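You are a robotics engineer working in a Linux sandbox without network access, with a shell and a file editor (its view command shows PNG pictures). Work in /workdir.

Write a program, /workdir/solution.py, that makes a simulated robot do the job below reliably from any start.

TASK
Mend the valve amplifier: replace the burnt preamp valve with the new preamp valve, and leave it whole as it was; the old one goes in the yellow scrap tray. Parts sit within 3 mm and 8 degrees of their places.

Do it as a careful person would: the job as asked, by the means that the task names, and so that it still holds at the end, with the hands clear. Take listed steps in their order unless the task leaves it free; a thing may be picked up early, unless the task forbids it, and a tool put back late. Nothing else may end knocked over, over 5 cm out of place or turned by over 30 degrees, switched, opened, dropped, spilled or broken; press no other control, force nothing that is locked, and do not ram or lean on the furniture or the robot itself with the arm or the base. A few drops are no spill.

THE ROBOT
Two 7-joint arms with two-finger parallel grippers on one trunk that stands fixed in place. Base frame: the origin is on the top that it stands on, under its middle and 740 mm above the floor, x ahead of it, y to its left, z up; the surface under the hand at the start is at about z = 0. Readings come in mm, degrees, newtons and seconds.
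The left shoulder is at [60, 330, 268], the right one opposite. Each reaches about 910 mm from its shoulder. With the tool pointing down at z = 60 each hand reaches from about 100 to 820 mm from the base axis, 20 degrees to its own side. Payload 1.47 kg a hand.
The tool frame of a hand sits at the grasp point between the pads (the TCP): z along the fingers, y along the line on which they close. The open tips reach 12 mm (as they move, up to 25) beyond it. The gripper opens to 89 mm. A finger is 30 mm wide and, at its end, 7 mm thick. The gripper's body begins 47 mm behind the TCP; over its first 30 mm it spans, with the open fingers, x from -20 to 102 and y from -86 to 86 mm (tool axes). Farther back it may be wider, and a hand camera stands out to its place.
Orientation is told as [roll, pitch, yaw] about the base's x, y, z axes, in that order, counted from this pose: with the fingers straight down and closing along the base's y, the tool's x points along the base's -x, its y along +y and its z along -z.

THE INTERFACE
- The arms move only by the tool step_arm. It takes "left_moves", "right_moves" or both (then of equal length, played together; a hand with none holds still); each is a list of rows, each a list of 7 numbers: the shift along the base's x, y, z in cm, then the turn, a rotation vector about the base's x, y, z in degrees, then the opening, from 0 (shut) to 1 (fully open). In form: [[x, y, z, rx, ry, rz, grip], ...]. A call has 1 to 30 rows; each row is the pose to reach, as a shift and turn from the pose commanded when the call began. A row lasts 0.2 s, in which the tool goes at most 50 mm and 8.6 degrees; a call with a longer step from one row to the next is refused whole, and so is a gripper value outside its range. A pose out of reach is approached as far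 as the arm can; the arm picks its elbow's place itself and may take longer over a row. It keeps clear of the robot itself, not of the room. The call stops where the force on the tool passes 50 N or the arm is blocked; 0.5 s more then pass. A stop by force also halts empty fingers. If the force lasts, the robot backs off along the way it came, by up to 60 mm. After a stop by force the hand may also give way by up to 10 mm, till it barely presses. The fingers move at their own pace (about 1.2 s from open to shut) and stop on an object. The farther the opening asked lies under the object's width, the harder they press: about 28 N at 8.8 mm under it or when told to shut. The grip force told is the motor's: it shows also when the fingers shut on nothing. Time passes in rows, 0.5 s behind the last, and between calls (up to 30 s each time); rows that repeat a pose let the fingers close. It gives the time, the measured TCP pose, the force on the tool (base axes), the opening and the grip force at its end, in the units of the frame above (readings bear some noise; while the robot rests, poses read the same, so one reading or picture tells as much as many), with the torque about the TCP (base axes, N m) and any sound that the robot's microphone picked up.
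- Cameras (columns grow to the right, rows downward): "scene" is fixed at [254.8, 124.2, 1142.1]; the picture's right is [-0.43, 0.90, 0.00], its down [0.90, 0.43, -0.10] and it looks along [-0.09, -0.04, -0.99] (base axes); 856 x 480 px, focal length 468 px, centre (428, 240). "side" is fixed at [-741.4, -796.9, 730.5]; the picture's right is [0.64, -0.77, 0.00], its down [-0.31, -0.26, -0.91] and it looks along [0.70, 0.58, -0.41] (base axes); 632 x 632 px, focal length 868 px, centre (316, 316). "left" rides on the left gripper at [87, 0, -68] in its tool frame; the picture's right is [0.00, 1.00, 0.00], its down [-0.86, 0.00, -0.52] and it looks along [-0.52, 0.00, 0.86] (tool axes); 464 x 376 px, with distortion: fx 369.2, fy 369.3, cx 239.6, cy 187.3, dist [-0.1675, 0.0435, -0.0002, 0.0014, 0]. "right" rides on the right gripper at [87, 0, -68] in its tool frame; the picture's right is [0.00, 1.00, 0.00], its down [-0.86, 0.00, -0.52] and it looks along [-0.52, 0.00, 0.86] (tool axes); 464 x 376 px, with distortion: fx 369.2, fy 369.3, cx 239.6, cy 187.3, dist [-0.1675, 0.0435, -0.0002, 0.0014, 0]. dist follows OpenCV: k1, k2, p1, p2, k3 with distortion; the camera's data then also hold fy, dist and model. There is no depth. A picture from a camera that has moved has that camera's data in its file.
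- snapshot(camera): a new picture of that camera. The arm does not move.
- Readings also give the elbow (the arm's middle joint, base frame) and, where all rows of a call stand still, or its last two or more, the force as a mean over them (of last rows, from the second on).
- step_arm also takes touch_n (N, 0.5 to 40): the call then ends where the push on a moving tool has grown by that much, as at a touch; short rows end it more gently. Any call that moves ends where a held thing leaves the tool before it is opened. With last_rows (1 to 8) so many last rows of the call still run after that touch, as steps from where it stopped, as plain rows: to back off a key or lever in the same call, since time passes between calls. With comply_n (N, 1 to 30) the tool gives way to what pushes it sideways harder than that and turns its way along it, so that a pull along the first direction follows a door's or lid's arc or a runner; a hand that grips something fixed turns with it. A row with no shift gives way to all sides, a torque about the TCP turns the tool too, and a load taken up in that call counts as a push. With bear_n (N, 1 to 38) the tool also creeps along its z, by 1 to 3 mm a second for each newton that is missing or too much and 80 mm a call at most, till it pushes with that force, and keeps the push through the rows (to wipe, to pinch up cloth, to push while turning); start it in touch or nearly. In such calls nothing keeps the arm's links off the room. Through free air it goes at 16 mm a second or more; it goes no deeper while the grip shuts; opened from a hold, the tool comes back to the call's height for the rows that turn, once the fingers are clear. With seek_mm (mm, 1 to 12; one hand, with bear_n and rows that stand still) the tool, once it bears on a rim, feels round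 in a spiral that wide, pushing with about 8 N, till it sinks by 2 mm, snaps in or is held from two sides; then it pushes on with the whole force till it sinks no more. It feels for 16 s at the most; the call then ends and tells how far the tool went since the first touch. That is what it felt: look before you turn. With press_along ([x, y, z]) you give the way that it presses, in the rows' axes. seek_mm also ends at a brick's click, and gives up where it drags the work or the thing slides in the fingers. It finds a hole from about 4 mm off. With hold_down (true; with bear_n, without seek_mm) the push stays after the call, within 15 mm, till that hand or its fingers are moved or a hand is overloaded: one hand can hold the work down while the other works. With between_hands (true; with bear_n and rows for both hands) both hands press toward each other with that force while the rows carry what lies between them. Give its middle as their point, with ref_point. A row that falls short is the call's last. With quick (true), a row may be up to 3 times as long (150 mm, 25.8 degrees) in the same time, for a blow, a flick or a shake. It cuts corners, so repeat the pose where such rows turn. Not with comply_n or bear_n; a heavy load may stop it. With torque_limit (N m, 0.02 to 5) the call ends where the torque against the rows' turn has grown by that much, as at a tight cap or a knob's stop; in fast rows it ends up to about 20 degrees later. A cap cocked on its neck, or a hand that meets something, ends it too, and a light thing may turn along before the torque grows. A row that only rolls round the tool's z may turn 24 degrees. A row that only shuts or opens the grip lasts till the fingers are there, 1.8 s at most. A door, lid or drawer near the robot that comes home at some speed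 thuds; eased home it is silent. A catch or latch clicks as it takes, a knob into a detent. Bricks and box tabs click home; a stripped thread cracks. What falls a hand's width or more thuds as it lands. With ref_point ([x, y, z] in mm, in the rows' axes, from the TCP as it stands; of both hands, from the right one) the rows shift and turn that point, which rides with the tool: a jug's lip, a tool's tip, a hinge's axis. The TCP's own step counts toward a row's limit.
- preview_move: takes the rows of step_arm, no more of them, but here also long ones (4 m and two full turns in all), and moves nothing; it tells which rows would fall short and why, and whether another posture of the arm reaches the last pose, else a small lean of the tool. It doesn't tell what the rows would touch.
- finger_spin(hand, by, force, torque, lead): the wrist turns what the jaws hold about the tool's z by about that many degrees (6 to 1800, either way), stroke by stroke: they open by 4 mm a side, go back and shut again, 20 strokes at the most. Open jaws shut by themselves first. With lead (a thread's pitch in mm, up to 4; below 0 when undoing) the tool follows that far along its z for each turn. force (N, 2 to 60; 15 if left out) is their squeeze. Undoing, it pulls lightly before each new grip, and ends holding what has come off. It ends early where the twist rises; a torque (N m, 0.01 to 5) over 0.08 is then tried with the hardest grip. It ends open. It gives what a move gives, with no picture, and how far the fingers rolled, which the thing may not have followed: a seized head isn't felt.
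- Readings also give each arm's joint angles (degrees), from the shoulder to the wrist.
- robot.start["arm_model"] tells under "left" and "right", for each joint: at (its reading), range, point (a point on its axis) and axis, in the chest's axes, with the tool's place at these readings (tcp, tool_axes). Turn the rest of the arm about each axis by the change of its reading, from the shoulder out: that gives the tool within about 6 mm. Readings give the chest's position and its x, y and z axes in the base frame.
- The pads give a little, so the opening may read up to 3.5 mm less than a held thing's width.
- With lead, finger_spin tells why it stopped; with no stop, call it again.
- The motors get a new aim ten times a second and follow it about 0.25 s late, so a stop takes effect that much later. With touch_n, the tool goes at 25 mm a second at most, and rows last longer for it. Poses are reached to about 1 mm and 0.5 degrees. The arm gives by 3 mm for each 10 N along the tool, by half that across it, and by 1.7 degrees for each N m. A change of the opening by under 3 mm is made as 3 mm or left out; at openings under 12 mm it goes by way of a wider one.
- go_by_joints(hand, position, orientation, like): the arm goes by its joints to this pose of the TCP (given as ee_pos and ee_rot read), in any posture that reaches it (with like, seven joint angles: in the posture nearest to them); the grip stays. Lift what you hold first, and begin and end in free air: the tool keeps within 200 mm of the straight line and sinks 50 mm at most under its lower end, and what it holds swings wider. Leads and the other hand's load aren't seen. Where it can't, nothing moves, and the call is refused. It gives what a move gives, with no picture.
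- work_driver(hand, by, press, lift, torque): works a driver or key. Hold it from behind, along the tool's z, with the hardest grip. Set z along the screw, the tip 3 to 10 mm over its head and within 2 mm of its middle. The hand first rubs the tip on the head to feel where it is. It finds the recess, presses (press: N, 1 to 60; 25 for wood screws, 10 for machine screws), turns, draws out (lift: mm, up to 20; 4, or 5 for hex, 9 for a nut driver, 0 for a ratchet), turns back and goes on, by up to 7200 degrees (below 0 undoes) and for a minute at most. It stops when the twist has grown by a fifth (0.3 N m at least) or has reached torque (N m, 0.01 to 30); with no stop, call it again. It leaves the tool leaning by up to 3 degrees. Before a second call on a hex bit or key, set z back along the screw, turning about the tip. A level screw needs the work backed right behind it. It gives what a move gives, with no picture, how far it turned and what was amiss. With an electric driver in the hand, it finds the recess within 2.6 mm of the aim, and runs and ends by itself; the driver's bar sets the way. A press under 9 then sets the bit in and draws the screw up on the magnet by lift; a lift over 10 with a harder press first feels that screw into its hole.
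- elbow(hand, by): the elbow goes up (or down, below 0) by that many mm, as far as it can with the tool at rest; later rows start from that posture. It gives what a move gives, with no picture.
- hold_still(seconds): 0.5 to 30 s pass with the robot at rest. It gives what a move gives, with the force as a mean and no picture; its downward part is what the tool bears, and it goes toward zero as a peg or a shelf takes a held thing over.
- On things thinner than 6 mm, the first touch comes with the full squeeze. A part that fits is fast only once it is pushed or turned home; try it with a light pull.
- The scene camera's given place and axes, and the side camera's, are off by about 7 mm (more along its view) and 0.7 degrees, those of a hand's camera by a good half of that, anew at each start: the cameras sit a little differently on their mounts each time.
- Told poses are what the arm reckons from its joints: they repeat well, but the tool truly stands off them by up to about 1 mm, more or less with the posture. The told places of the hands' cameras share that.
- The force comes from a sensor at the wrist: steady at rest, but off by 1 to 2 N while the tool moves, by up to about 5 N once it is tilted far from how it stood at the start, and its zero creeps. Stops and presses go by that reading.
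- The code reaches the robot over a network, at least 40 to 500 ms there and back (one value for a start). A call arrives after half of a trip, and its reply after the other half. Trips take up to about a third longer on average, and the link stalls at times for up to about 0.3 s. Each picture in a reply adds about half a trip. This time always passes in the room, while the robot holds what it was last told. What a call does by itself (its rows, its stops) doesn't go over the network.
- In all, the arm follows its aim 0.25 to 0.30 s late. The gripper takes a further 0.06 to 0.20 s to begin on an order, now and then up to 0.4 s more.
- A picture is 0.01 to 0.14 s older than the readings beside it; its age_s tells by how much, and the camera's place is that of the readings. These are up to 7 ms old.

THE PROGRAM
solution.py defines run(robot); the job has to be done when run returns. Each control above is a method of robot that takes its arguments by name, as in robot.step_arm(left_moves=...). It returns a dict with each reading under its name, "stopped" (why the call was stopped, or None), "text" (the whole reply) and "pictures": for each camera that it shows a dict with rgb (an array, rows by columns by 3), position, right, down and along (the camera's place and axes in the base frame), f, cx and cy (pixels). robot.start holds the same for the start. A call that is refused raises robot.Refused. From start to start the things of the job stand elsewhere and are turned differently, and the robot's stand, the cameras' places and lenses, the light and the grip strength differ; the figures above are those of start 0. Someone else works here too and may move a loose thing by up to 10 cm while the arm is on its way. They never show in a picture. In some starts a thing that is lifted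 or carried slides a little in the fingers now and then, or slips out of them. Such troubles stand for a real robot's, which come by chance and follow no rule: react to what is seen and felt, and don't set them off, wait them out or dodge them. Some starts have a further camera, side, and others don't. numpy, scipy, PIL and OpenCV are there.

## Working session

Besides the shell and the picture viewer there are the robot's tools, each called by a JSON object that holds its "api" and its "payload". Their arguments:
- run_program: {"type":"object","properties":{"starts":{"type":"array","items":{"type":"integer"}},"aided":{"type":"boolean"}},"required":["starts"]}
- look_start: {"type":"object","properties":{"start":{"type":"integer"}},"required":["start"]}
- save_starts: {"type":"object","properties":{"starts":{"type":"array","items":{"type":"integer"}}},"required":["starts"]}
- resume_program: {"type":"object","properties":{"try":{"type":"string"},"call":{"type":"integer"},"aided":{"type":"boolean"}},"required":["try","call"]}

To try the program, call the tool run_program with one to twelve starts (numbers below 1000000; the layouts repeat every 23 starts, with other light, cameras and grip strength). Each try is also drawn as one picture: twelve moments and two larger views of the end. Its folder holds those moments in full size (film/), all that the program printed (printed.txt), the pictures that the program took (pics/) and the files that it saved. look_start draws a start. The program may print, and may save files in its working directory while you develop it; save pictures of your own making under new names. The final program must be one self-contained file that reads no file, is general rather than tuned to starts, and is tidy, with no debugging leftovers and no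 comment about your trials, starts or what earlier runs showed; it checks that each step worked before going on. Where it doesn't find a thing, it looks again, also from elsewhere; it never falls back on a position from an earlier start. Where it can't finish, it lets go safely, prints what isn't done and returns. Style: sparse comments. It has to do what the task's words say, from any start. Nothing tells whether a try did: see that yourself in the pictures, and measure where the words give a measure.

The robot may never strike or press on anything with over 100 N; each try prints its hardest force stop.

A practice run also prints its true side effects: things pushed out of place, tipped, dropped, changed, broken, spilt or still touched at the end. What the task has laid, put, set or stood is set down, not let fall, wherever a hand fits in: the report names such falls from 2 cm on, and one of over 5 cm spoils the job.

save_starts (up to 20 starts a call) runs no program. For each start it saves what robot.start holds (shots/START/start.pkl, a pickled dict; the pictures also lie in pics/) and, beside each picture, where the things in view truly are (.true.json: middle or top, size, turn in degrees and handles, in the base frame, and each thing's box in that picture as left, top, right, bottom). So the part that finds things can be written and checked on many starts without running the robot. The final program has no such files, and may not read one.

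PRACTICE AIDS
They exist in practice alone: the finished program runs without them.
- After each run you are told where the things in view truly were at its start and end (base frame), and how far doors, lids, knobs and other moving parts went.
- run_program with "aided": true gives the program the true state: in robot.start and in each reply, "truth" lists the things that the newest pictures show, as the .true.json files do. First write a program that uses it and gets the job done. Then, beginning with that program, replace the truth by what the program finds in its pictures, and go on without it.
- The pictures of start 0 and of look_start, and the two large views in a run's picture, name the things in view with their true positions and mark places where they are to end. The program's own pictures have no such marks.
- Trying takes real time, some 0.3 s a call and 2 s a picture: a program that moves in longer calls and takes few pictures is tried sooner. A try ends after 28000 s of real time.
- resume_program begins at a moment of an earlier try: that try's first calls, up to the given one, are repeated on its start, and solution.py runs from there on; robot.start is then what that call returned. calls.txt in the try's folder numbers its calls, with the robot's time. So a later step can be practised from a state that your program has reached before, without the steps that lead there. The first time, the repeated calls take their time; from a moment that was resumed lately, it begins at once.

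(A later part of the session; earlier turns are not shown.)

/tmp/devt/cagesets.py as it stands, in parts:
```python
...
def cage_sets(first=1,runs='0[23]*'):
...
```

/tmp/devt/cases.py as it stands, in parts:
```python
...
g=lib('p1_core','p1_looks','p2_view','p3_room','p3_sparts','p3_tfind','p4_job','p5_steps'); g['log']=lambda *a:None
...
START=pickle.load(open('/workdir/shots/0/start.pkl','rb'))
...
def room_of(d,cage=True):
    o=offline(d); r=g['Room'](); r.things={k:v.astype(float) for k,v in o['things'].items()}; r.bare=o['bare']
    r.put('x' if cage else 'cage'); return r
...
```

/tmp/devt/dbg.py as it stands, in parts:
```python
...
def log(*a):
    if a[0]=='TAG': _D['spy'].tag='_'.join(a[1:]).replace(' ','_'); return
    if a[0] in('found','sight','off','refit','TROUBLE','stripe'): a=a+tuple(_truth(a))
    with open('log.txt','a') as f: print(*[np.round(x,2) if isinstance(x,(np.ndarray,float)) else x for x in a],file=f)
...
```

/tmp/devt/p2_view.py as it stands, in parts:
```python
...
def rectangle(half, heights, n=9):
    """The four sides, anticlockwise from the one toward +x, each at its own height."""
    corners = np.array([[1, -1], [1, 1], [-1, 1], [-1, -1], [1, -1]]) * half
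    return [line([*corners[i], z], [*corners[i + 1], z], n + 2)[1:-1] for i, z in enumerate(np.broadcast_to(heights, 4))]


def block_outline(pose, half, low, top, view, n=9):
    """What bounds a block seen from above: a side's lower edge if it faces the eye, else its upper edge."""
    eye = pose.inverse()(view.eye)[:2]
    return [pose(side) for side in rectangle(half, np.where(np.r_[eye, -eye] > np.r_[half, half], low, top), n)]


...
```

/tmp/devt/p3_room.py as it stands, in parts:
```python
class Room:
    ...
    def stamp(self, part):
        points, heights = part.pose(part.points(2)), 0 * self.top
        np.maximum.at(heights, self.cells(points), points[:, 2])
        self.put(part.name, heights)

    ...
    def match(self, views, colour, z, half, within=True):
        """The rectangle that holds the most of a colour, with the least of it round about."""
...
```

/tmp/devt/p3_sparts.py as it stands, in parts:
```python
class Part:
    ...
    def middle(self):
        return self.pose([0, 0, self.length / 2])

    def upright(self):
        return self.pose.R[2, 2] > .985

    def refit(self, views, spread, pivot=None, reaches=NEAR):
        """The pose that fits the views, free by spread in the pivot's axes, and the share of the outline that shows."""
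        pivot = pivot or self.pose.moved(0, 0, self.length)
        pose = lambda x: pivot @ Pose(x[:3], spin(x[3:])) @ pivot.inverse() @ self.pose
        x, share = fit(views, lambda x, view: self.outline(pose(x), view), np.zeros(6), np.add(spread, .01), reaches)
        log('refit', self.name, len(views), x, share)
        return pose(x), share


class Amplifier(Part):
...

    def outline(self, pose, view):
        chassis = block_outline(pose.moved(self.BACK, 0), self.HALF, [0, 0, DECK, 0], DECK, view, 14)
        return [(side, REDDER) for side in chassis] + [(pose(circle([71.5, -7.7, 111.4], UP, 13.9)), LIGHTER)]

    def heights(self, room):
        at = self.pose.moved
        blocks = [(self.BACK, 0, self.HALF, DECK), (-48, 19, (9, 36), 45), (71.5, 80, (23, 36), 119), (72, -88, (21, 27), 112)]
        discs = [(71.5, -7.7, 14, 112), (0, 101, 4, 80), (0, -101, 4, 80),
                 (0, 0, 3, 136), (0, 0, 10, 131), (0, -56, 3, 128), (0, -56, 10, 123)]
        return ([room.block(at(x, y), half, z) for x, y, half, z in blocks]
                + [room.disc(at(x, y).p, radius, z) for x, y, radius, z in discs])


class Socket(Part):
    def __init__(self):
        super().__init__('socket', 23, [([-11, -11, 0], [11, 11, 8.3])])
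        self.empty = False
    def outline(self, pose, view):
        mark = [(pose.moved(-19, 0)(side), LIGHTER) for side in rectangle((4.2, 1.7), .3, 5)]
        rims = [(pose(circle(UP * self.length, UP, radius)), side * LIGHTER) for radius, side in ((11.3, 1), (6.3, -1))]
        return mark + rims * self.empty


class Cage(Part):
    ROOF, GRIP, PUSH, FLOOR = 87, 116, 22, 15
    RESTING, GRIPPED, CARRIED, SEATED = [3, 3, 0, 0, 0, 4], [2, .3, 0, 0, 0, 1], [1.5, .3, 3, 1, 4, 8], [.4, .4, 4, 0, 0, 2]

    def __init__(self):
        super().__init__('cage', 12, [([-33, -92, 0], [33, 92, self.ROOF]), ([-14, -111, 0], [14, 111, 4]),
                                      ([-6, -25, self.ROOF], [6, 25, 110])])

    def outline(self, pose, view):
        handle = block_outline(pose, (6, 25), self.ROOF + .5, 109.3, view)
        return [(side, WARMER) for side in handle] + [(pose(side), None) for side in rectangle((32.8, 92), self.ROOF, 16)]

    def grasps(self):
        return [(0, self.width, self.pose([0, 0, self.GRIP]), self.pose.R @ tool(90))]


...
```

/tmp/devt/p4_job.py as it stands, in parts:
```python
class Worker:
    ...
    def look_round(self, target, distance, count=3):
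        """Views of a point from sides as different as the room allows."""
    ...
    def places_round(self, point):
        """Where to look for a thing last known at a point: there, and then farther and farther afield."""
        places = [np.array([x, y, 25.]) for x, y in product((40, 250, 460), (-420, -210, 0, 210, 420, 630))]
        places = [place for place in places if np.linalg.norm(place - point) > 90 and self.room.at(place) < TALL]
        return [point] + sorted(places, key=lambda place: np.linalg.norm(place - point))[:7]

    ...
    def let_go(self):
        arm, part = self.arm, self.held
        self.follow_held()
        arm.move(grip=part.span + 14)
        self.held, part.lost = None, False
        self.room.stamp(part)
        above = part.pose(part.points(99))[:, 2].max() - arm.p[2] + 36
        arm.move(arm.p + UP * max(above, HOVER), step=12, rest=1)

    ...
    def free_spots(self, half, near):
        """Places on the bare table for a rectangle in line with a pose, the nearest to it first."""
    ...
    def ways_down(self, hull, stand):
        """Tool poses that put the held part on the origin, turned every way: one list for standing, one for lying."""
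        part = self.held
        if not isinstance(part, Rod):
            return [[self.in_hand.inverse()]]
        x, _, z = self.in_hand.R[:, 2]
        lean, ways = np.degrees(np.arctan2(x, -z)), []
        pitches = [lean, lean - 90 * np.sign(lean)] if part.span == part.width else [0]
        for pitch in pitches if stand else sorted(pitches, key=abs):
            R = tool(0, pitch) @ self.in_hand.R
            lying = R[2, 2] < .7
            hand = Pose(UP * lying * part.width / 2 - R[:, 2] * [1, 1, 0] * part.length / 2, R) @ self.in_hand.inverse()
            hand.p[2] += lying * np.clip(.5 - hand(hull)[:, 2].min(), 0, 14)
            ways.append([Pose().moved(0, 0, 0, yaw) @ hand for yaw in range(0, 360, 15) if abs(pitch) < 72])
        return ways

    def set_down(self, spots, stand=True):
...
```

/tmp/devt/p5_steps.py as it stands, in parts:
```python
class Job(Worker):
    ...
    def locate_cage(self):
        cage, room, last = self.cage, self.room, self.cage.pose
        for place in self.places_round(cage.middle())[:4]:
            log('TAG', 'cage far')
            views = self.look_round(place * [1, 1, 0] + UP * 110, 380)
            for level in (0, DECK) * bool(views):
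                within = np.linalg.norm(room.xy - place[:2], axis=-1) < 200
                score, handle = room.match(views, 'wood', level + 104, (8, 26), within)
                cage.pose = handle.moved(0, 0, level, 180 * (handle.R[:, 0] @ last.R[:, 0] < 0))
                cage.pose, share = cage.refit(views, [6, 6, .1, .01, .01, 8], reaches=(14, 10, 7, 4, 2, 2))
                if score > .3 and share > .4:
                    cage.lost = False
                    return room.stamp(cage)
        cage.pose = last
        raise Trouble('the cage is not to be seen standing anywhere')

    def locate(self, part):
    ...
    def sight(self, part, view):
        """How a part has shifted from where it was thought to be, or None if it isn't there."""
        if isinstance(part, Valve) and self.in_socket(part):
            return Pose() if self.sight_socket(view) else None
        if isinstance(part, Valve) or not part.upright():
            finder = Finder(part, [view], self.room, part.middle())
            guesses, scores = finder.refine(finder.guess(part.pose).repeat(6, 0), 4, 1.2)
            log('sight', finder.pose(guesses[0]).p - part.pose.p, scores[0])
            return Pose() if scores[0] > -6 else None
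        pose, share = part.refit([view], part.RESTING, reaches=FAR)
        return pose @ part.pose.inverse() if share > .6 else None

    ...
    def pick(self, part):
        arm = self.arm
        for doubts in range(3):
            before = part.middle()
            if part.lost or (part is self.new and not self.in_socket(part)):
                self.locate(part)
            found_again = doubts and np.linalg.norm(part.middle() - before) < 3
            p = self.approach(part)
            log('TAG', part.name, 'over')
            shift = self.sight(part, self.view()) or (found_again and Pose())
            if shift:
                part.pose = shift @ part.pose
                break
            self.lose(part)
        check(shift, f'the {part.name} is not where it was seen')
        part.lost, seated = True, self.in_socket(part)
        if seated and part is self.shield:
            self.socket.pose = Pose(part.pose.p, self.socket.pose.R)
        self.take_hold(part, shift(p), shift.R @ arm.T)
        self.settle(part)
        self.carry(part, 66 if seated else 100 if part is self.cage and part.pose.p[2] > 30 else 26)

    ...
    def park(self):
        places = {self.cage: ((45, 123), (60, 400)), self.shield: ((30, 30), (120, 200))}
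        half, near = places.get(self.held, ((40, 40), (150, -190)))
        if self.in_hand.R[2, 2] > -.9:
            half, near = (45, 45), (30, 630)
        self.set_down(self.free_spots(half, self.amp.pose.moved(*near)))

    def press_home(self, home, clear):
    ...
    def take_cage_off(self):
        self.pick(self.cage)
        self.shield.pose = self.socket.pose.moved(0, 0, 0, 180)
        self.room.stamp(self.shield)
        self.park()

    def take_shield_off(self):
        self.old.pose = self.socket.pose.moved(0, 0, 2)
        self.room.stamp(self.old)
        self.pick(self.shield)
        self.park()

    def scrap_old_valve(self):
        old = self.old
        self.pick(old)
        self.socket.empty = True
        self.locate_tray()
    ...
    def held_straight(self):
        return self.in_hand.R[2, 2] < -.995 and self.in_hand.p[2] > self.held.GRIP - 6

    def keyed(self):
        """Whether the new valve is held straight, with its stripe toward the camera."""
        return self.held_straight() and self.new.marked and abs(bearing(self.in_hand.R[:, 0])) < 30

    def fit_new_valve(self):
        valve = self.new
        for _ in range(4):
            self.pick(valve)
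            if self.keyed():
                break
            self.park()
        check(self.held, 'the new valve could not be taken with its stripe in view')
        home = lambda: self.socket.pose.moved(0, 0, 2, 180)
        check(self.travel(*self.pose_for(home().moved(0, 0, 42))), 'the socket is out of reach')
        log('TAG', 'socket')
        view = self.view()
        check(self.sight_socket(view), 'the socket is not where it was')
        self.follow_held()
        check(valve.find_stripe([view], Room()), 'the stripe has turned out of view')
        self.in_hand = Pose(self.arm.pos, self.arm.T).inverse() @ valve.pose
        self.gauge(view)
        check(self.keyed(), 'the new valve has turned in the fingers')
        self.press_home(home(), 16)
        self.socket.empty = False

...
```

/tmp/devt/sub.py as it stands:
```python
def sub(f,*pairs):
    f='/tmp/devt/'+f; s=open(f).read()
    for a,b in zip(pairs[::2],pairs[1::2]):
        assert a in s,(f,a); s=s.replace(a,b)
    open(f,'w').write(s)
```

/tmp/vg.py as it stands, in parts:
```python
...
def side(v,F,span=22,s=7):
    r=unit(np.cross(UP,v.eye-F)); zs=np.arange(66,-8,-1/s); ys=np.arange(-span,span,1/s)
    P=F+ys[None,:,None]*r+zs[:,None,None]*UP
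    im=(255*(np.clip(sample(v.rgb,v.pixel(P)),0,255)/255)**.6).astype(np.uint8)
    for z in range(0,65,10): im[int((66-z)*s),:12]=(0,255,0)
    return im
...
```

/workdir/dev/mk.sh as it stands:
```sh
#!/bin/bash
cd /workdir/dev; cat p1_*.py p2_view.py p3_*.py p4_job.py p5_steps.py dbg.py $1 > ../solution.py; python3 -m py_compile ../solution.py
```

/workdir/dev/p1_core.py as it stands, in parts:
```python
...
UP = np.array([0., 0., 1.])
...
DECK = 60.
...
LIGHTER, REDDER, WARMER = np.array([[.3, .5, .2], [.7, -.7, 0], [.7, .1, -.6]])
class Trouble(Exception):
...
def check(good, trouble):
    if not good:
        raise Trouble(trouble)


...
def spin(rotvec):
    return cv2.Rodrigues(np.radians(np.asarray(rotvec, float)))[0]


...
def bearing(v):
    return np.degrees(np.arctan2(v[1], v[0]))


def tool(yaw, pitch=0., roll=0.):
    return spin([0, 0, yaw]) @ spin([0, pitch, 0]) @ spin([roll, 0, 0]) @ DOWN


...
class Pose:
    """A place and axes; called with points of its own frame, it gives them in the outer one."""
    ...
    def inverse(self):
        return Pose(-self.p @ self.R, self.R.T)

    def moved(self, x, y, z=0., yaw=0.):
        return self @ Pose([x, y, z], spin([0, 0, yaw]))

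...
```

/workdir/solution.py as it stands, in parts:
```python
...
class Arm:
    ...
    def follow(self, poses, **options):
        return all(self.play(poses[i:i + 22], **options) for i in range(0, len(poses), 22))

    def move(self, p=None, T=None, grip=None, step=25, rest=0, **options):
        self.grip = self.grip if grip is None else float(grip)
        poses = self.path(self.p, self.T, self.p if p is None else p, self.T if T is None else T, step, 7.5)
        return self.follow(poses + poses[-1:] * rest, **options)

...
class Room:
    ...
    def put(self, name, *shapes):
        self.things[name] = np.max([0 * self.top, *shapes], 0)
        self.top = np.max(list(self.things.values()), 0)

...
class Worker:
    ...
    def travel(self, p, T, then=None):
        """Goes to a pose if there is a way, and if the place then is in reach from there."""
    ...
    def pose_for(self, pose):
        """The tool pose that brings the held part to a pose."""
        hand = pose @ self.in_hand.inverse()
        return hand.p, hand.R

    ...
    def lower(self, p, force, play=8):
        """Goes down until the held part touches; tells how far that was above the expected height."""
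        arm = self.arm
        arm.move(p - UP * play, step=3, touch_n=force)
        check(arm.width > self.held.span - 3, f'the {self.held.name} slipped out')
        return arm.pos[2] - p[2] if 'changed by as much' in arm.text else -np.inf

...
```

```bash
cd /workdir/dev; python3 - <<'E'
from sub import sub
sub('p3_sparts.py',
"pivot = pivot or self.pose.moved(0, 0, self.length)","pivot = pivot or Pose(self.pose([0, 0, self.length]))",
"""    ROOF, GRIP, PUSH, FLOOR = 87, 116, 22, 15
""","""    ROOF, GRIP, PUSH, FLOOR = 87, 116, 22, 15
    LYING = Pose([-55, 0, 33], spin([0, 90, 0]))
""",
"""    def outline(self, pose, view):
        handle = block_outline(pose, (6, 25), self.ROOF + .5, 109.3, view)
        return [(side, WARMER) for side in handle] + [(pose(side), None) for side in rectangle((32.8, 92), self.ROOF, 16)]

    def grasps(self):
        return [(0, self.width, self.pose([0, 0, self.GRIP]), self.pose.R @ tool(90))]
""","""    def outline(self, pose, view):
        if pose.R[2, 2] > .7:
            handle, top = block_outline(pose, (6, 25), self.ROOF + .5, 109.3, view), rectangle((32.8, 92), self.ROOF, 16)
        else:
            pose = (pose @ self.LYING.inverse()).moved(-11.5, 0)
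            handle, top = block_outline(pose.moved(55, 0), (11, 25), 27, 39, view), rectangle((43.5, 92), 65.8, 16)
        return [(side, WARMER) for side in handle] + [(pose(side), None) for side in top]

    def grasps(self):
        \"\"\"Lying on its side, it is taken by the ends of the handle to be stood up, or by a tab to be moved clear.\"\"\"
        if self.upright():
            return [(0, self.width, self.pose([0, 0, self.GRIP]), self.pose.R @ tool(90))]
        flat = self.pose @ self.LYING.inverse()
        tabs = [(300, 4, flat([-53, y, 56]), flat.R @ tool(yaw)) for y, yaw in product((-111, 111), (-90, 90))]
        return [(0, 50, flat([62, 0, 37]), flat.R @ tool(0, 60))] + tabs
""")
sub('p4_job.py',
"            return [[self.in_hand.inverse()]]","            return [[(part.LYING if part.span < part.width else Pose()) @ self.in_hand.inverse()]]",
"self.held, part.lost = None, False","self.held, part.lost = None, part.span != part.width")
sub('p5_steps.py',
"""        cage, room, last = self.cage, self.room, self.cage.pose
        for place in self.places_round(cage.middle())[:4]:
            log('TAG', 'cage far')
            views = self.look_round(place * [1, 1, 0] + UP * 110, 380)
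            for level in (0, DECK) * bool(views):
                within = np.linalg.norm(room.xy - place[:2], axis=-1) < 200
                score, handle = room.match(views, 'wood', level + 104, (8, 26), within)
                cage.pose = handle.moved(0, 0, level, 180 * (handle.R[:, 0] @ last.R[:, 0] < 0))
                cage.pose, share = cage.refit(views, [6, 6, .1, .01, .01, 8], reaches=(14, 10, 7, 4, 2, 2))
                if score > .3 and share > .4:
                    cage.lost = False
                    return room.stamp(cage)
        cage.pose = last
        raise Trouble('the cage is not to be seen standing anywhere')
""","""        cage, room = Cage(), self.room
        # The height and half size of the handle, and the cage's pose under it: standing, or lying on either side.
        rests = [(level + 104, (8, 26), Pose(UP * level)) for level in (0, DECK)]
        rests += [(37, (12, 26), Pose().moved(0, 0, 0, turn).moved(-43.5, 0) @ cage.LYING) for turn in (0, 180)]
        for place in self.places_round(self.cage.middle())[:4]:
            log('TAG', 'cage far')
            views, fits = self.look_round(place * [1, 1, 0] + UP * 110, 380), [(None, 0)]
            for height, half, rest in rests * bool(views):
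                score, handle = room.match(views, 'wood', height, half, np.linalg.norm(room.xy - place[:2], axis=-1) < 200)
                cage.pose = handle.moved(0, 0, 0, 180 * (handle.R[:, 0] @ self.amp.pose.R[:, 0] < 0)) @ rest
                log('handle', height, score, handle.p)
                if score > .2:
                    fits.append(cage.refit(views, [6, 6, 0, 0, 0, 8], reaches=(14, 10, 7, 4, 2, 2)))
            pose, share = max(fits, key=itemgetter(1))
            if share > .4:
                self.cage.pose, self.cage.lost = pose, False
                return room.stamp(self.cage)
        raise Trouble('the cage is nowhere to be seen standing or lying flat')
""",
"if isinstance(part, Valve) or not part.upright():","if isinstance(part, Valve) or (part is self.shield and not part.upright()):",
"part is self.cage and part.pose.p[2] > 30","part is self.cage and part.pose.p[2] > 50",
"""        if self.in_hand.R[2, 2] > -.9:
            half, near = (45, 45), (30, 630)
        self.set_down(self.free_spots(half, self.amp.pose.moved(*near)))
""","""        near = self.amp.pose.moved(*near)
        if self.held is self.cage and self.in_hand.R[2, 2] > -.9:
            half, near = (65, 123), Pose(self.amp.pose([110, 570, 0]), self.cage.pose.R @ Cage.LYING.R.T)
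        elif self.in_hand.R[2, 2] > -.9:
            half, near = (45, 45), self.amp.pose.moved(30, 630)
        self.set_down(self.free_spots(half, near))
""",
"""    def fit_new_valve(self):
        valve = self.new
        for _ in range(4):
            self.pick(valve)
            if self.keyed():
                break
            self.park()
        check(self.held, 'the new valve could not be taken with its stripe in view')
""","""    def pick_until(self, part, ready):
        \"\"\"Picks a part up, and parks it and grips it anew until it is held the right way.\"\"\"
        for _ in range(4):
            self.pick(part)
            if ready():
                return
            self.park()
        raise Trouble(f'the {part.name} could not be gripped the right way')

    def fit_new_valve(self):
        valve = self.new
        self.pick_until(valve, self.keyed)
""",
"""        self.pick(self.shield)
        for _ in range(3):
            if self.held_straight():
                break
            self.park()
            self.pick(self.shield)
""","""        self.pick_until(self.shield, self.held_straight)
""",
"""        self.pick(self.cage)
        home =""","""        self.pick_until(self.cage, self.held_straight)
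        home =""")
E
cat > t_cage.py <<'E'
from cagesets import *
import types
for d,tag,t,V in cage_sets():
    job=g['Job'](types.SimpleNamespace(start=START)); job.room=room_of(d,False)
    job.cage.pose=Pose([t['centre'][0]+40,t['centre'][1]-50,0]); job.look_round=lambda *a:V
    job.places_round=lambda p:[p]
    L=[]; g['log']=lambda *a:L.append(a)
    try: job.locate_cage(); c=job.cage; r=f"err {np.round(c.middle()-t['centre'],1)} yaw {bearing(c.pose.R[:,1])-180:.1f} up {c.pose.R[2,2]:.0f}"
    except g['Trouble'] as e: r='none'
    print(d,t['centre'],t['yaw'],t['tilt'],r,' '.join(f"h{a[2]:.2f}" if a[0]=='handle' else f"[{a[4]:.2f}]" for a in L if a[0]!='TAG'))
E
OMP_NUM_THREADS=1 timeout 560 python3 t_cage.py
```

```text
020_start5 [287.0, 492.0, 55.0] -90.0 0 err [0.2 0.2 0. ] yaw -89.5 up 1 h0.84 [0.89] h0.28 [0.13] h0.30 [0.08] h0.30 [0.12]
023_start26 [175.0, 509.0, 55.0] -75.0 0 err [-0.9  0.2  0. ] yaw -75.1 up 1 h0.82 [0.79] h0.26 [0.14] h0.27 [0.11] h0.27 [0.09]
024_start27 [135.0, 70.0, 116.0] -90.0 0 err [ 0.   0.1 -1. ] yaw -90.1 up 1 h0.32 [0.18] h0.86 [0.65] h0.45 [0.31] h0.45 [0.19]
024_start27 [269.0, 519.0, 55.0] -91.0 0 err [0.  0.1 0. ] yaw -90.6 up 1 h0.86 [0.92] h0.34 [0.07] h0.40 [0.12] h0.40 [0.10]
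024_start28 [288.0, 492.0, 55.0] -90.0 0 err [ 0.6 -0.4  0. ] yaw -90.1 up 1 h0.87 [0.90] h0.27 [0.12] h0.27 [0.01] h0.27 [0.01]
025_start42 [288.0, 485.0, 55.0] -90.0 0 err [0.8 0.  0. ] yaw -89.7 up 1 h0.88 [0.80] h0.30 [0.14] h0.26 [0.08] h0.26 [0.11]
025_start42 [262.0, 405.0, 55.0] -90.0 0 err [ 0.5 -0.   0. ] yaw -89.9 up 1 h0.92 [0.66] h0.37 [0.12] h0.29 [0.11] h0.29 [0.15]
026_start46 [135.0, 20.0, 116.0] -90.0 0 err [ 0.1 -0.3 -1. ] yaw -89.9 up 1 h0.34 [0.14] h0.84 [0.66] h0.49 [0.20] h0.49 [0.12]
026_start53 [288.0, 492.0, 55.0] -90.0 0 err [0.3 0.8 0. ] yaw -89.7 up 1 h0.88 [0.80] h0.32 [0.16] h0.52 [0.06] h0.52 [0.05]
026_start54 [258.0, 390.0, 55.0] -90.0 0 err [-0.2 -0.3 -0. ] yaw -90.2 up 1 h0.87 [0.78] h0.34 [0.09] h0.33 [0.06] h0.33 [0.14]
027_start82 [254.0, 531.0, 55.0] -90.0 0 err [0.4 2.  0. ] yaw -89.9 up 1 h0.86 [0.84] h0.41 [0.09] h0.28 [0.12] h0.28 [0.05]
028_start84 [288.0, 493.0, 55.0] -89.0 0 err [-1.2  0.7  0. ] yaw -89.1 up 1 h0.83 [0.82] h0.36 [0.11] h0.75 [0.03] h0.75 [0.03]
028_start89 [254.0, 531.0, 55.0] -90.0 0 err [0.8 0.4 0. ] yaw -90.1 up 1 h0.87 [0.76] h0.27 [0.16] h0.28 [0.10] h0.28 [0.10]
029_start0 [20.0, 207.0, 46.0] -173.0 141 none h0.00 h0.09 h0.00 h0.00
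029_start1 [44.0, 183.0, 55.0] -157.0 180 none h0.01 h0.14 h0.00 h0.00
029_start2 [212.0, 122.0, 115.0] -89.0 1 err [1.1 0.3 0. ] yaw -89.2 up 1 h0.32 [0.12] h0.86 [0.74] h0.30 [0.13] h0.30 [0.12]
029_start3 [144.0, 85.0, 115.0] -89.0 0 err [ 0.1 -0.5  0. ] yaw -89.5 up 1 h0.30 [0.19] h0.87 [0.72] h0.38 [0.15] h0.38 [0.12]
029_start4 [308.0, 232.0, 33.0] -88.0 90 err [ 0.4 -0.3 -0. ] yaw -87.4 up 0 h0.49 [0.14] h0.39 [0.17] h0.53 [0.58] h0.53 [0.27]
029_start6 [166.0, 151.0, 139.0] -89.0 44 none h0.35 [0.15] h0.88 [0.16] h0.30 [0.15] h0.30 [0.18]
029_start7 [200.0, 210.0, 110.0] -91.0 36 none h0.37 [0.11] h0.67 [0.15] h0.32 [0.11] h0.32 [0.10]
029_start8 [164.0, 204.0, 107.0] -93.0 48 none h0.52 [0.14] h0.42 [0.16] h0.44 [0.12] h0.44 [0.15]
029_start8 [162.0, 205.0, 106.0] -95.0 50 none h0.50 [0.14] h0.42 [0.12] h0.41 [0.22] h0.41 [0.12]
029_start8 [161.0, 205.0, 106.0] -96.0 51 none h0.50 [0.14] h0.40 [0.11] h0.47 [0.19] h0.47 [0.14]
029_start8 [161.0, 206.0, 106.0] -97.0 51 none h0.13 h0.09 h0.20 h0.20
029_start8 [160.0, 206.0, 106.0] -98.0 52 none h0.53 [0.15] h0.37 [0.16] h0.45 [0.21] h0.45 [0.14]
029_start8 [159.0, 206.0, 105.0] -99.0 53 none h0.18 h0.13 h0.26 [0.14] h0.26 [0.16]
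029_start8 [98.0, 213.0, 47.0] -172.0 142 none h0.28 [0.12] h0.26 [0.10] h0.03 h0.03
030_start0 [233.0, 309.0, 55.0] -89.0 0 err [-0.2 -0.1  0. ] yaw -89.2 up 1 h0.91 [0.75] h0.39 [0.16] h0.37 [0.12] h0.37 [0.16]
030_start0 [229.0, 309.0, 55.0] -89.0 0 err [ 0.3 -0.4  0. ] yaw -88.7 up 1 h0.86 [0.82] h0.29 [0.14] h0.45 [0.15] h0.45 [0.18]
030_start3 [218.0, 543.0, 33.0] -99.0 90 err [ 1.2  0.2 -0. ] yaw -279.3 up 0 h0.28 [0.12] h0.22 [0.05] h0.58 [0.21] h0.58 [0.63]
030_start8 [267.0, 408.0, 55.0] -89.0 0 err [-0.  -0.1  0. ] yaw -89.6 up 1 h0.86 [0.81] h0.28 [0.10] h0.39 [0.07] h0.39 [0.09]
031_start200 [135.0, 20.0, 116.0] -90.0 0 err [-0.2 -1.1 -1. ] yaw -89.8 up 1 h0.30 [0.17] h0.83 [0.66] h0.48 [0.27] h0.48 [0.17]
031_start200 [259.0, 383.0, 55.0] -90.0 0 err [ 1.1 -1.5 -0. ] yaw -90.3 up 1 h0.89 [0.93] h0.42 [0.24] h0.29 [0.10] h0.29 [0.14]
031_start202 [290.0, 489.0, 55.0] -90.0 0 err [ 0.1 -0.1 -0. ] yaw -89.7 up 1 h0.86 [0.90] h0.39 [0.15] h0.26 [0.08] h0.26 [0.10]
031_start202 [201.0, 487.0, 33.0] -89.0 90 err [ 0.  -0.3 -0. ] yaw -269.5 up 0 h0.38 [0.14] h0.32 [0.17] h0.54 [0.17] h0.54 [0.53]
031_start203 [135.0, 20.0, 115.0] -90.0 0 err [-0.5 -0.1 -0. ] yaw -89.8 up 1 h0.46 [0.21] h0.83 [0.78] h0.53 [0.18] h0.53 [0.17]
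031_start203 [291.0, 489.0, 55.0] -90.0 0 err [-1.   0.4 -0. ] yaw -90.3 up 1 h0.88 [0.83] h0.40 [0.11] h0.30 [0.09] h0.30 [0.16]
031_start205 [291.0, 490.0, 55.0] -90.0 0 err [ 1.4 -0.4  0. ] yaw -89.8 up 1 h0.86 [0.90] h0.26 [0.12] h0.49 [0.06] h0.49 [0.07]
031_start209 [255.0, 532.0, 55.0] -90.0 0 err [-0.6 -0.9 -0. ] yaw -90.0 up 1 h0.92 [0.86] h0.29 [0.09] h0.32 [0.14] h0.32 [0.10]
031_start210 [256.0, 531.0, 55.0] -90.0 0 err [0.  0.3 0. ] yaw -90.1 up 1 h0.89 [0.85] h0.38 [0.10] h0.30 [0.09] h0.30 [0.09]
032_start220 [256.0, 531.0, 55.0] -90.0 0 err [-1.   0.4 -0. ] yaw -90.2 up 1 h0.83 [0.89] h0.34 [0.09] h0.69 [0.06] h0.69 [0.11]
032_start222 [291.0, 489.0, 55.0] -90.0 0 err [-0.6 -0.1 -0. ] yaw -90.1 up 1 h0.87 [0.92] h0.25 [0.12] h0.27 [0.06] h0.27 [0.06]
033_start230 [288.0, 491.0, 55.0] -90.0 0 err [-0.1  1.   0. ] yaw -89.7 up 1 h0.88 [0.80] h0.27 [0.15] h0.27 [0.08] h0.27 [0.08]
033_start233 [258.0, 527.0, 55.0] -90.0 0 err [-0.6  0.2 -0. ] yaw -90.6 up 1 h0.92 [0.74] h0.28 [0.10] h0.32 [0.13] h0.32 [0.08]
033_start233 [259.0, 533.0, 55.0] -89.0 0 err [-0.2 -0.5 -0. ] yaw -89.2 up 1 h0.92 [0.67] h0.39 [0.07] h0.30 [0.08] h0.30 [0.08]
033_start234 [135.0, 70.0, 116.0] -90.0 0 err [-0.1 -0.6 -1. ] yaw -89.6 up 1 h0.30 [0.15] h0.86 [0.49] h0.49 [0.31] h0.49 [0.17]
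033_start235 [135.0, 20.0, 115.0] -90.0 0 err [0.5 0.3 0. ] yaw -90.0 up 1 h0.50 [0.17] h0.90 [0.62] h0.46 [0.17] h0.46 [0.13]
034_start244 [135.0, 20.0, 116.0] -90.0 0 err [-0.9  0.3 -1. ] yaw -89.8 up 1 h0.31 [0.15] h0.83 [0.59] h0.44 [0.20] h0.44 [0.20]
034_start244 [291.0, 488.0, 55.0] -90.0 0 err [-0.6 -0.9 -0. ] yaw -90.2 up 1 h0.86 [0.79] h0.27 [0.13] h0.25 [0.10] h0.25 [0.14]
034_start258 [281.0, 452.0, 55.0] -90.0 0 err [-0.2 -0.3  0. ] yaw -89.5 up 1 h0.91 [0.85] h0.43 [0.14] h0.29 [0.10] h0.29 [0.13]
035_start250 [255.0, 531.0, 55.0] -90.0 0 err [-1.4  0.1 -0. ] yaw -90.0 up 1 h0.91 [0.92] h0.27 [0.08] h0.31 [0.09] h0.31 [0.10]
035_start250 [187.0, 436.0, 33.0] -88.0 90 err [-1.4 -0.4 -0. ] yaw -268.3 up 0 h0.28 [0.12] h0.22 [0.08] h0.60 [0.24] h0.60 [0.60]
```

```bash
cd /workdir/dev; cat > hook_topple.py <<'E'

def hook(job):
    rng=np.random.default_rng(int(job.robot.start['pictures']['left']['rgb'].sum()))
    def topple():
        arm,cage=job.arm,job.cage
        job.pick(cage)
        side=-1 if rng.random()<.65 else 1; yaw=rng.uniform(-20,20)
        spot=Pose().moved(250 if side<0 else 200,610,0,yaw)
        p,T=job.pose_for(spot)
        check(job.travel(p+UP*20,T),'hook'); job.lower(p,2)
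        edge=spot.moved(33*side,0); hand=Pose(arm.p,arm.T)
        poses=[edge@Pose(UP*1.5,spin([0,a*side,0]))@edge.inverse()@hand for a in np.arange(4,49,4)]
        arm.follow([(q.p,q.R) for q in poses]); arm.move(grip=45); job.held=None
        arm.move(arm.p-arm.T[:,2]*70,step=10); arm.move(arm.p+UP*150,tool(90))
        cage.pose,cage.lost=spot.moved(80*side,0),True
        to=[(187,436),(198,487),(200,380),None][int(rng.integers(4))] if side<0 else [(280,470),(260,400),None][int(rng.integers(3))]
        log('HOOK',side,yaw,to)
        if to:
            real=cage.grasps; cage.grasps=lambda:real()[1:]
            job.pick(cage); cage.grasps=real
            job.set_down([Pose([to[0]+dx,to[1]+dy,0],cage.pose.R@Cage.LYING.R.T) for dx,dy in((0,0),(10,10),(20,30),(20,60))])
            arm.move(arm.p+UP*100)
        cage.pose,cage.lost=Pose(cage.middle()*[1,1,0]+[40,-60,0],job.amp.pose.R),True; job.room.put('cage')
        log('HOOK done')
    job.take_cage_off=topple
    job.take_shield_off=job.scrap_old_valve=job.fit_new_valve=job.put_shield_on=lambda:None
E
./mk.sh hook_topple.py; tail -3 ../solution.py
```

```text
        log('HOOK done')
    job.take_cage_off=topple
    job.take_shield_off=job.scrap_old_valve=job.fit_new_valve=job.put_shield_on=lambda:None
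```

{"api": "run_program", "payload": {"starts": [0,1,2,3], "aided": true}}

```text
start 0: the program ran to its end; ended at 279 s after 176 calls; force stops 0; side effects: none; picture: runs/036_start0/film.png
truly, at the start (base frame, mm): new preamp valve middle [107.0, -235.0, 39.0], turned -140.0 degrees; power valve middle [135.0, 20.0, 100.0], turned -90.0 degrees; rectifier valve middle [135.0, -36.0, 96.0], turned -90.0 degrees; valve shield middle [135.0, 76.0, 89.0], turned -90.0 degrees; valve cage middle [135.0, 20.0, 115.0], turned -90.0 degrees; yellow scrap tray top [265.0, -332.0, 4.0], turned 90.0 degrees; amplifier leaflet middle [458.0, 176.0, 133.0], turned -109.0 degrees; valve amplifier middle [158.0, 20.0, 59.0], turned -90.0 degrees; blue mini plug middle [374.0, -152.0, 5.0], turned 90.0 degrees; blue harness lead middle [449.0, -170.0, 2.0]; blue mini plug middle [374.0, -188.0, 5.0], turned 90.0 degrees; blue mini plug middle [374.0, -222.0, 5.0], turned 90.0 degrees; blue harness lead middle [449.0, -240.0, 2.0]; blue mini plug middle [374.0, -258.0, 5.0], turned 90.0 degrees
truly, at the end (base frame, mm): new preamp valve middle [107.0, -235.0, 39.0], turned -140.0 degrees; power valve middle [135.0, 20.0, 100.0], turned -90.0 degrees; rectifier valve middle [135.0, -36.0, 96.0], turned -90.0 degrees; valve shield middle [135.0, 76.0, 89.0], turned -90.0 degrees; valve cage middle [135.0, 20.0, 115.0], turned -90.0 degrees; yellow scrap tray top [265.0, -332.0, 4.0], turned 90.0 degrees; valve amplifier middle [158.0, 20.0, 59.0], turned -90.0 degrees; spare valve board middle [111.0, -202.0, 11.0], turned -77.0 degrees; amplifier leaflet middle [458.0, 176.0, 133.0], turned -109.0 degrees; blue mini plug middle [374.0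, -152.0, 5.0], turned 90.0 degrees; blue mini plug middle [374.0, -188.0, 5.0], turned 90.0 degrees
The amplifier is mended.

start 1: the program ran to its end; ended at 184 s after 110 calls; force stops 0; side effects: none; picture: runs/036_start1/film.png
truly, at the start (base frame, mm): new preamp valve middle [131.0, -202.0, 39.0], turned -113.0 degrees; valve cage middle [135.0, 20.0, 115.0], turned -90.0 degrees; yellow scrap tray top [265.0, -332.0, 4.0], turned 90.0 degrees; amplifier leaflet middle [460.0, 141.0, 133.0], turned -88.0 degrees; valve amplifier middle [158.0, 20.0, 59.0], turned -90.0 degrees; yellow scrap tray middle [265.0, -332.0, 13.0], turned -90.0 degrees; blue mini plug middle [374.0, -152.0, 5.0], turned 90.0 degrees; blue mini plug middle [374.0, -258.0, 5.0], turned 90.0 degrees; blue mini plug middle [374.0, -292.0, 5.0], turned 90.0 degrees; blue mini plug middle [374.0, -222.0, 5.0], turned 90.0 degrees; blue mini plug middle [374.0, -328.0, 5.0], turned 90.0 degrees; blue mini plug middle [374.0, -188.0, 5.0], turned 90.0 degrees
truly, at the end (base frame, mm): new preamp valve middle [131.0, -202.0, 39.0], turned -113.0 degrees; valve cage middle [135.0, 20.0, 115.0], turned -90.0 degrees; yellow scrap tray top [265.0, -332.0, 4.0], turned 90.0 degrees; valve amplifier middle [158.0, 20.0, 59.0], turned -90.0 degrees; spare valve board middle [88.0, -197.0, 11.0], turned -93.0 degrees; amplifier leaflet middle [460.0, 141.0, 133.0], turned -88.0 degrees; blue mini plug middle [374.0, -152.0, 5.0], turned 90.0 degrees; blue mini plug middle [374.0, -188.0, 5.0], turned 90.0 degrees
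The amplifier is mended.

start 2: the program ran to its end; ended at 1146 s after 652 calls; force stops 0; side effects: none; picture: runs/036_start2/film.png
truly, at the start (base frame, mm): new preamp valve middle [115.0, -221.0, 39.0], turned 76.0 degrees; valve cage middle [135.0, 70.0, 115.0], turned -90.0 degrees; yellow scrap tray top [265.0, -282.0, 4.0], turned 90.0 degrees; amplifier leaflet middle [466.0, 230.0, 133.0], turned -84.0 degrees; blue mini plug middle [374.0, -208.0, 5.0], turned 90.0 degrees; blue mini plug middle [374.0, -172.0, 5.0], turned 90.0 degrees; blue mini plug middle [374.0, -242.0, 5.0], turned 90.0 degrees; blue mini plug middle [374.0, -138.0, 5.0], turned 90.0 degrees; blue mini plug middle [374.0, -278.0, 5.0], turned 90.0 degrees; blue mini plug middle [374.0, -102.0, 5.0], turned 90.0 degrees; yellow scrap tray middle [265.0, -282.0, 13.0], turned -90.0 degrees; blue harness lead middle [449.0, -189.0, 2.0]; blue harness lead middle [449.0, -259.0, 2.0]; blue harness lead middle [449.0, -119.0, 2.0]; valve amplifier middle [158.0, 70.0, 59.0], turned -90.0 degrees; spare valve board middle [127.0, -186.0, 11.0], turned -105.0 degrees
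truly, at the end (base frame, mm): new preamp valve middle [115.0, -221.0, 39.0], turned 76.0 degrees; power valve middle [135.0, 70.0, 100.0], turned -90.0 degrees; rectifier valve middle [135.0, 14.0, 96.0], turned -90.0 degrees; valve shield middle [135.0, 126.0, 89.0], turned -90.0 degrees; valve cage middle [245.0, 645.0, 33.0], turned -77.0 degrees; yellow scrap tray top [265.0, -282.0, 4.0], turned 90.0 degrees; red mini plug middle [374.0, 701.0, 5.0], turned 90.0 degrees; red mini plug middle [374.0, 668.0, 5.0], turned 90.0 degrees; red mini plug middle [374.0, 632.0, 5.0], turned 90.0 degrees; red mini plug middle [374.0, 598.0, 5.0], turned 90.0 degrees; red mini plug middle [374.0, 562.0, 5.0], turned 90.0 degrees; red harness lead middle [449.0, 650.0, 2.0]
Trouble: the cage could not be gripped the right way.
Trouble: the cage could not be gripped the right way.
Trouble: the cage could not be gripped the right way.
Trouble: the cage could not be gripped the right way.
Not done: put the cage back.

start 3: the program ran to its end; ended at 301 s after 201 calls; force stops 2, the hardest at 50 N; side effects: none; picture: runs/036_start3/film.png
truly, at the start (base frame, mm): new preamp valve middle [148.0, -101.0, 27.0], turned -39.0 degrees; power valve middle [135.0, 70.0, 100.0], turned -90.0 degrees; rectifier valve middle [135.0, 14.0, 96.0], turned -90.0 degrees; valve shield middle [135.0, 126.0, 89.0], turned -90.0 degrees; valve cage middle [135.0, 70.0, 115.0], turned -90.0 degrees; yellow scrap tray top [265.0, -282.0, 4.0], turned 90.0 degrees; amplifier leaflet middle [450.0, 165.0, 133.0], turned -97.0 degrees; blue mini plug middle [374.0, -138.0, 5.0], turned 90.0 degrees; blue mini plug middle [374.0, -172.0, 5.0], turned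 90.0 degrees; blue mini plug middle [374.0, -102.0, 5.0], turned 90.0 degrees; blue mini plug middle [374.0, -208.0, 5.0], turned 90.0 degrees; blue mini plug middle [374.0, -242.0, 5.0], turned 90.0 degrees; blue harness lead middle [449.0, -119.0, 2.0]; blue harness lead middle [449.0, -189.0, 2.0]; blue mini plug middle [374.0, -278.0, 5.0], turned 90.0 degrees; blue harness lead middle [449.0, -259.0, 2.0]
truly, at the end (base frame, mm): new preamp valve middle [148.0, -101.0, 27.0], turned -39.0 degrees; power valve middle [135.0, 70.0, 100.0], turned -90.0 degrees; rectifier valve middle [135.0, 14.0, 96.0], turned -90.0 degrees; valve shield middle [135.0, 126.0, 89.0], turned -90.0 degrees; valve cage middle [368.0, 522.0, 39.0], turned 69.0 degrees; yellow scrap tray top [265.0, -282.0, 4.0], turned 90.0 degrees; red mini plug middle [374.0, 632.0, 5.0], turned 90.0 degrees; red mini plug middle [374.0, 668.0, 5.0], turned 90.0 degrees; red mini plug middle [379.0, 596.0, 5.0], turned 91.0 degrees; red mini plug middle [374.0, 701.0, 5.0], turned 90.0 degrees; red mini plug middle [375.0, 566.0, 4.0], turned 88.0 degrees; red harness lead middle [449.0, 650.0, 2.0]; red harness lead middle [452.0, 579.0, 2.0]
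Trouble: the arm was stopped on its way.
Trouble: the arm was stopped on its way.
Trouble: the arm was stopped on its way.
Trouble: the arm was stopped on its way.
Trouble: the arm was stopped on its way.
Not done: take the cage off, take the shield off, put the burnt valve in the scrap tray, fit the new valve, put the shield back, put the cage back.
```

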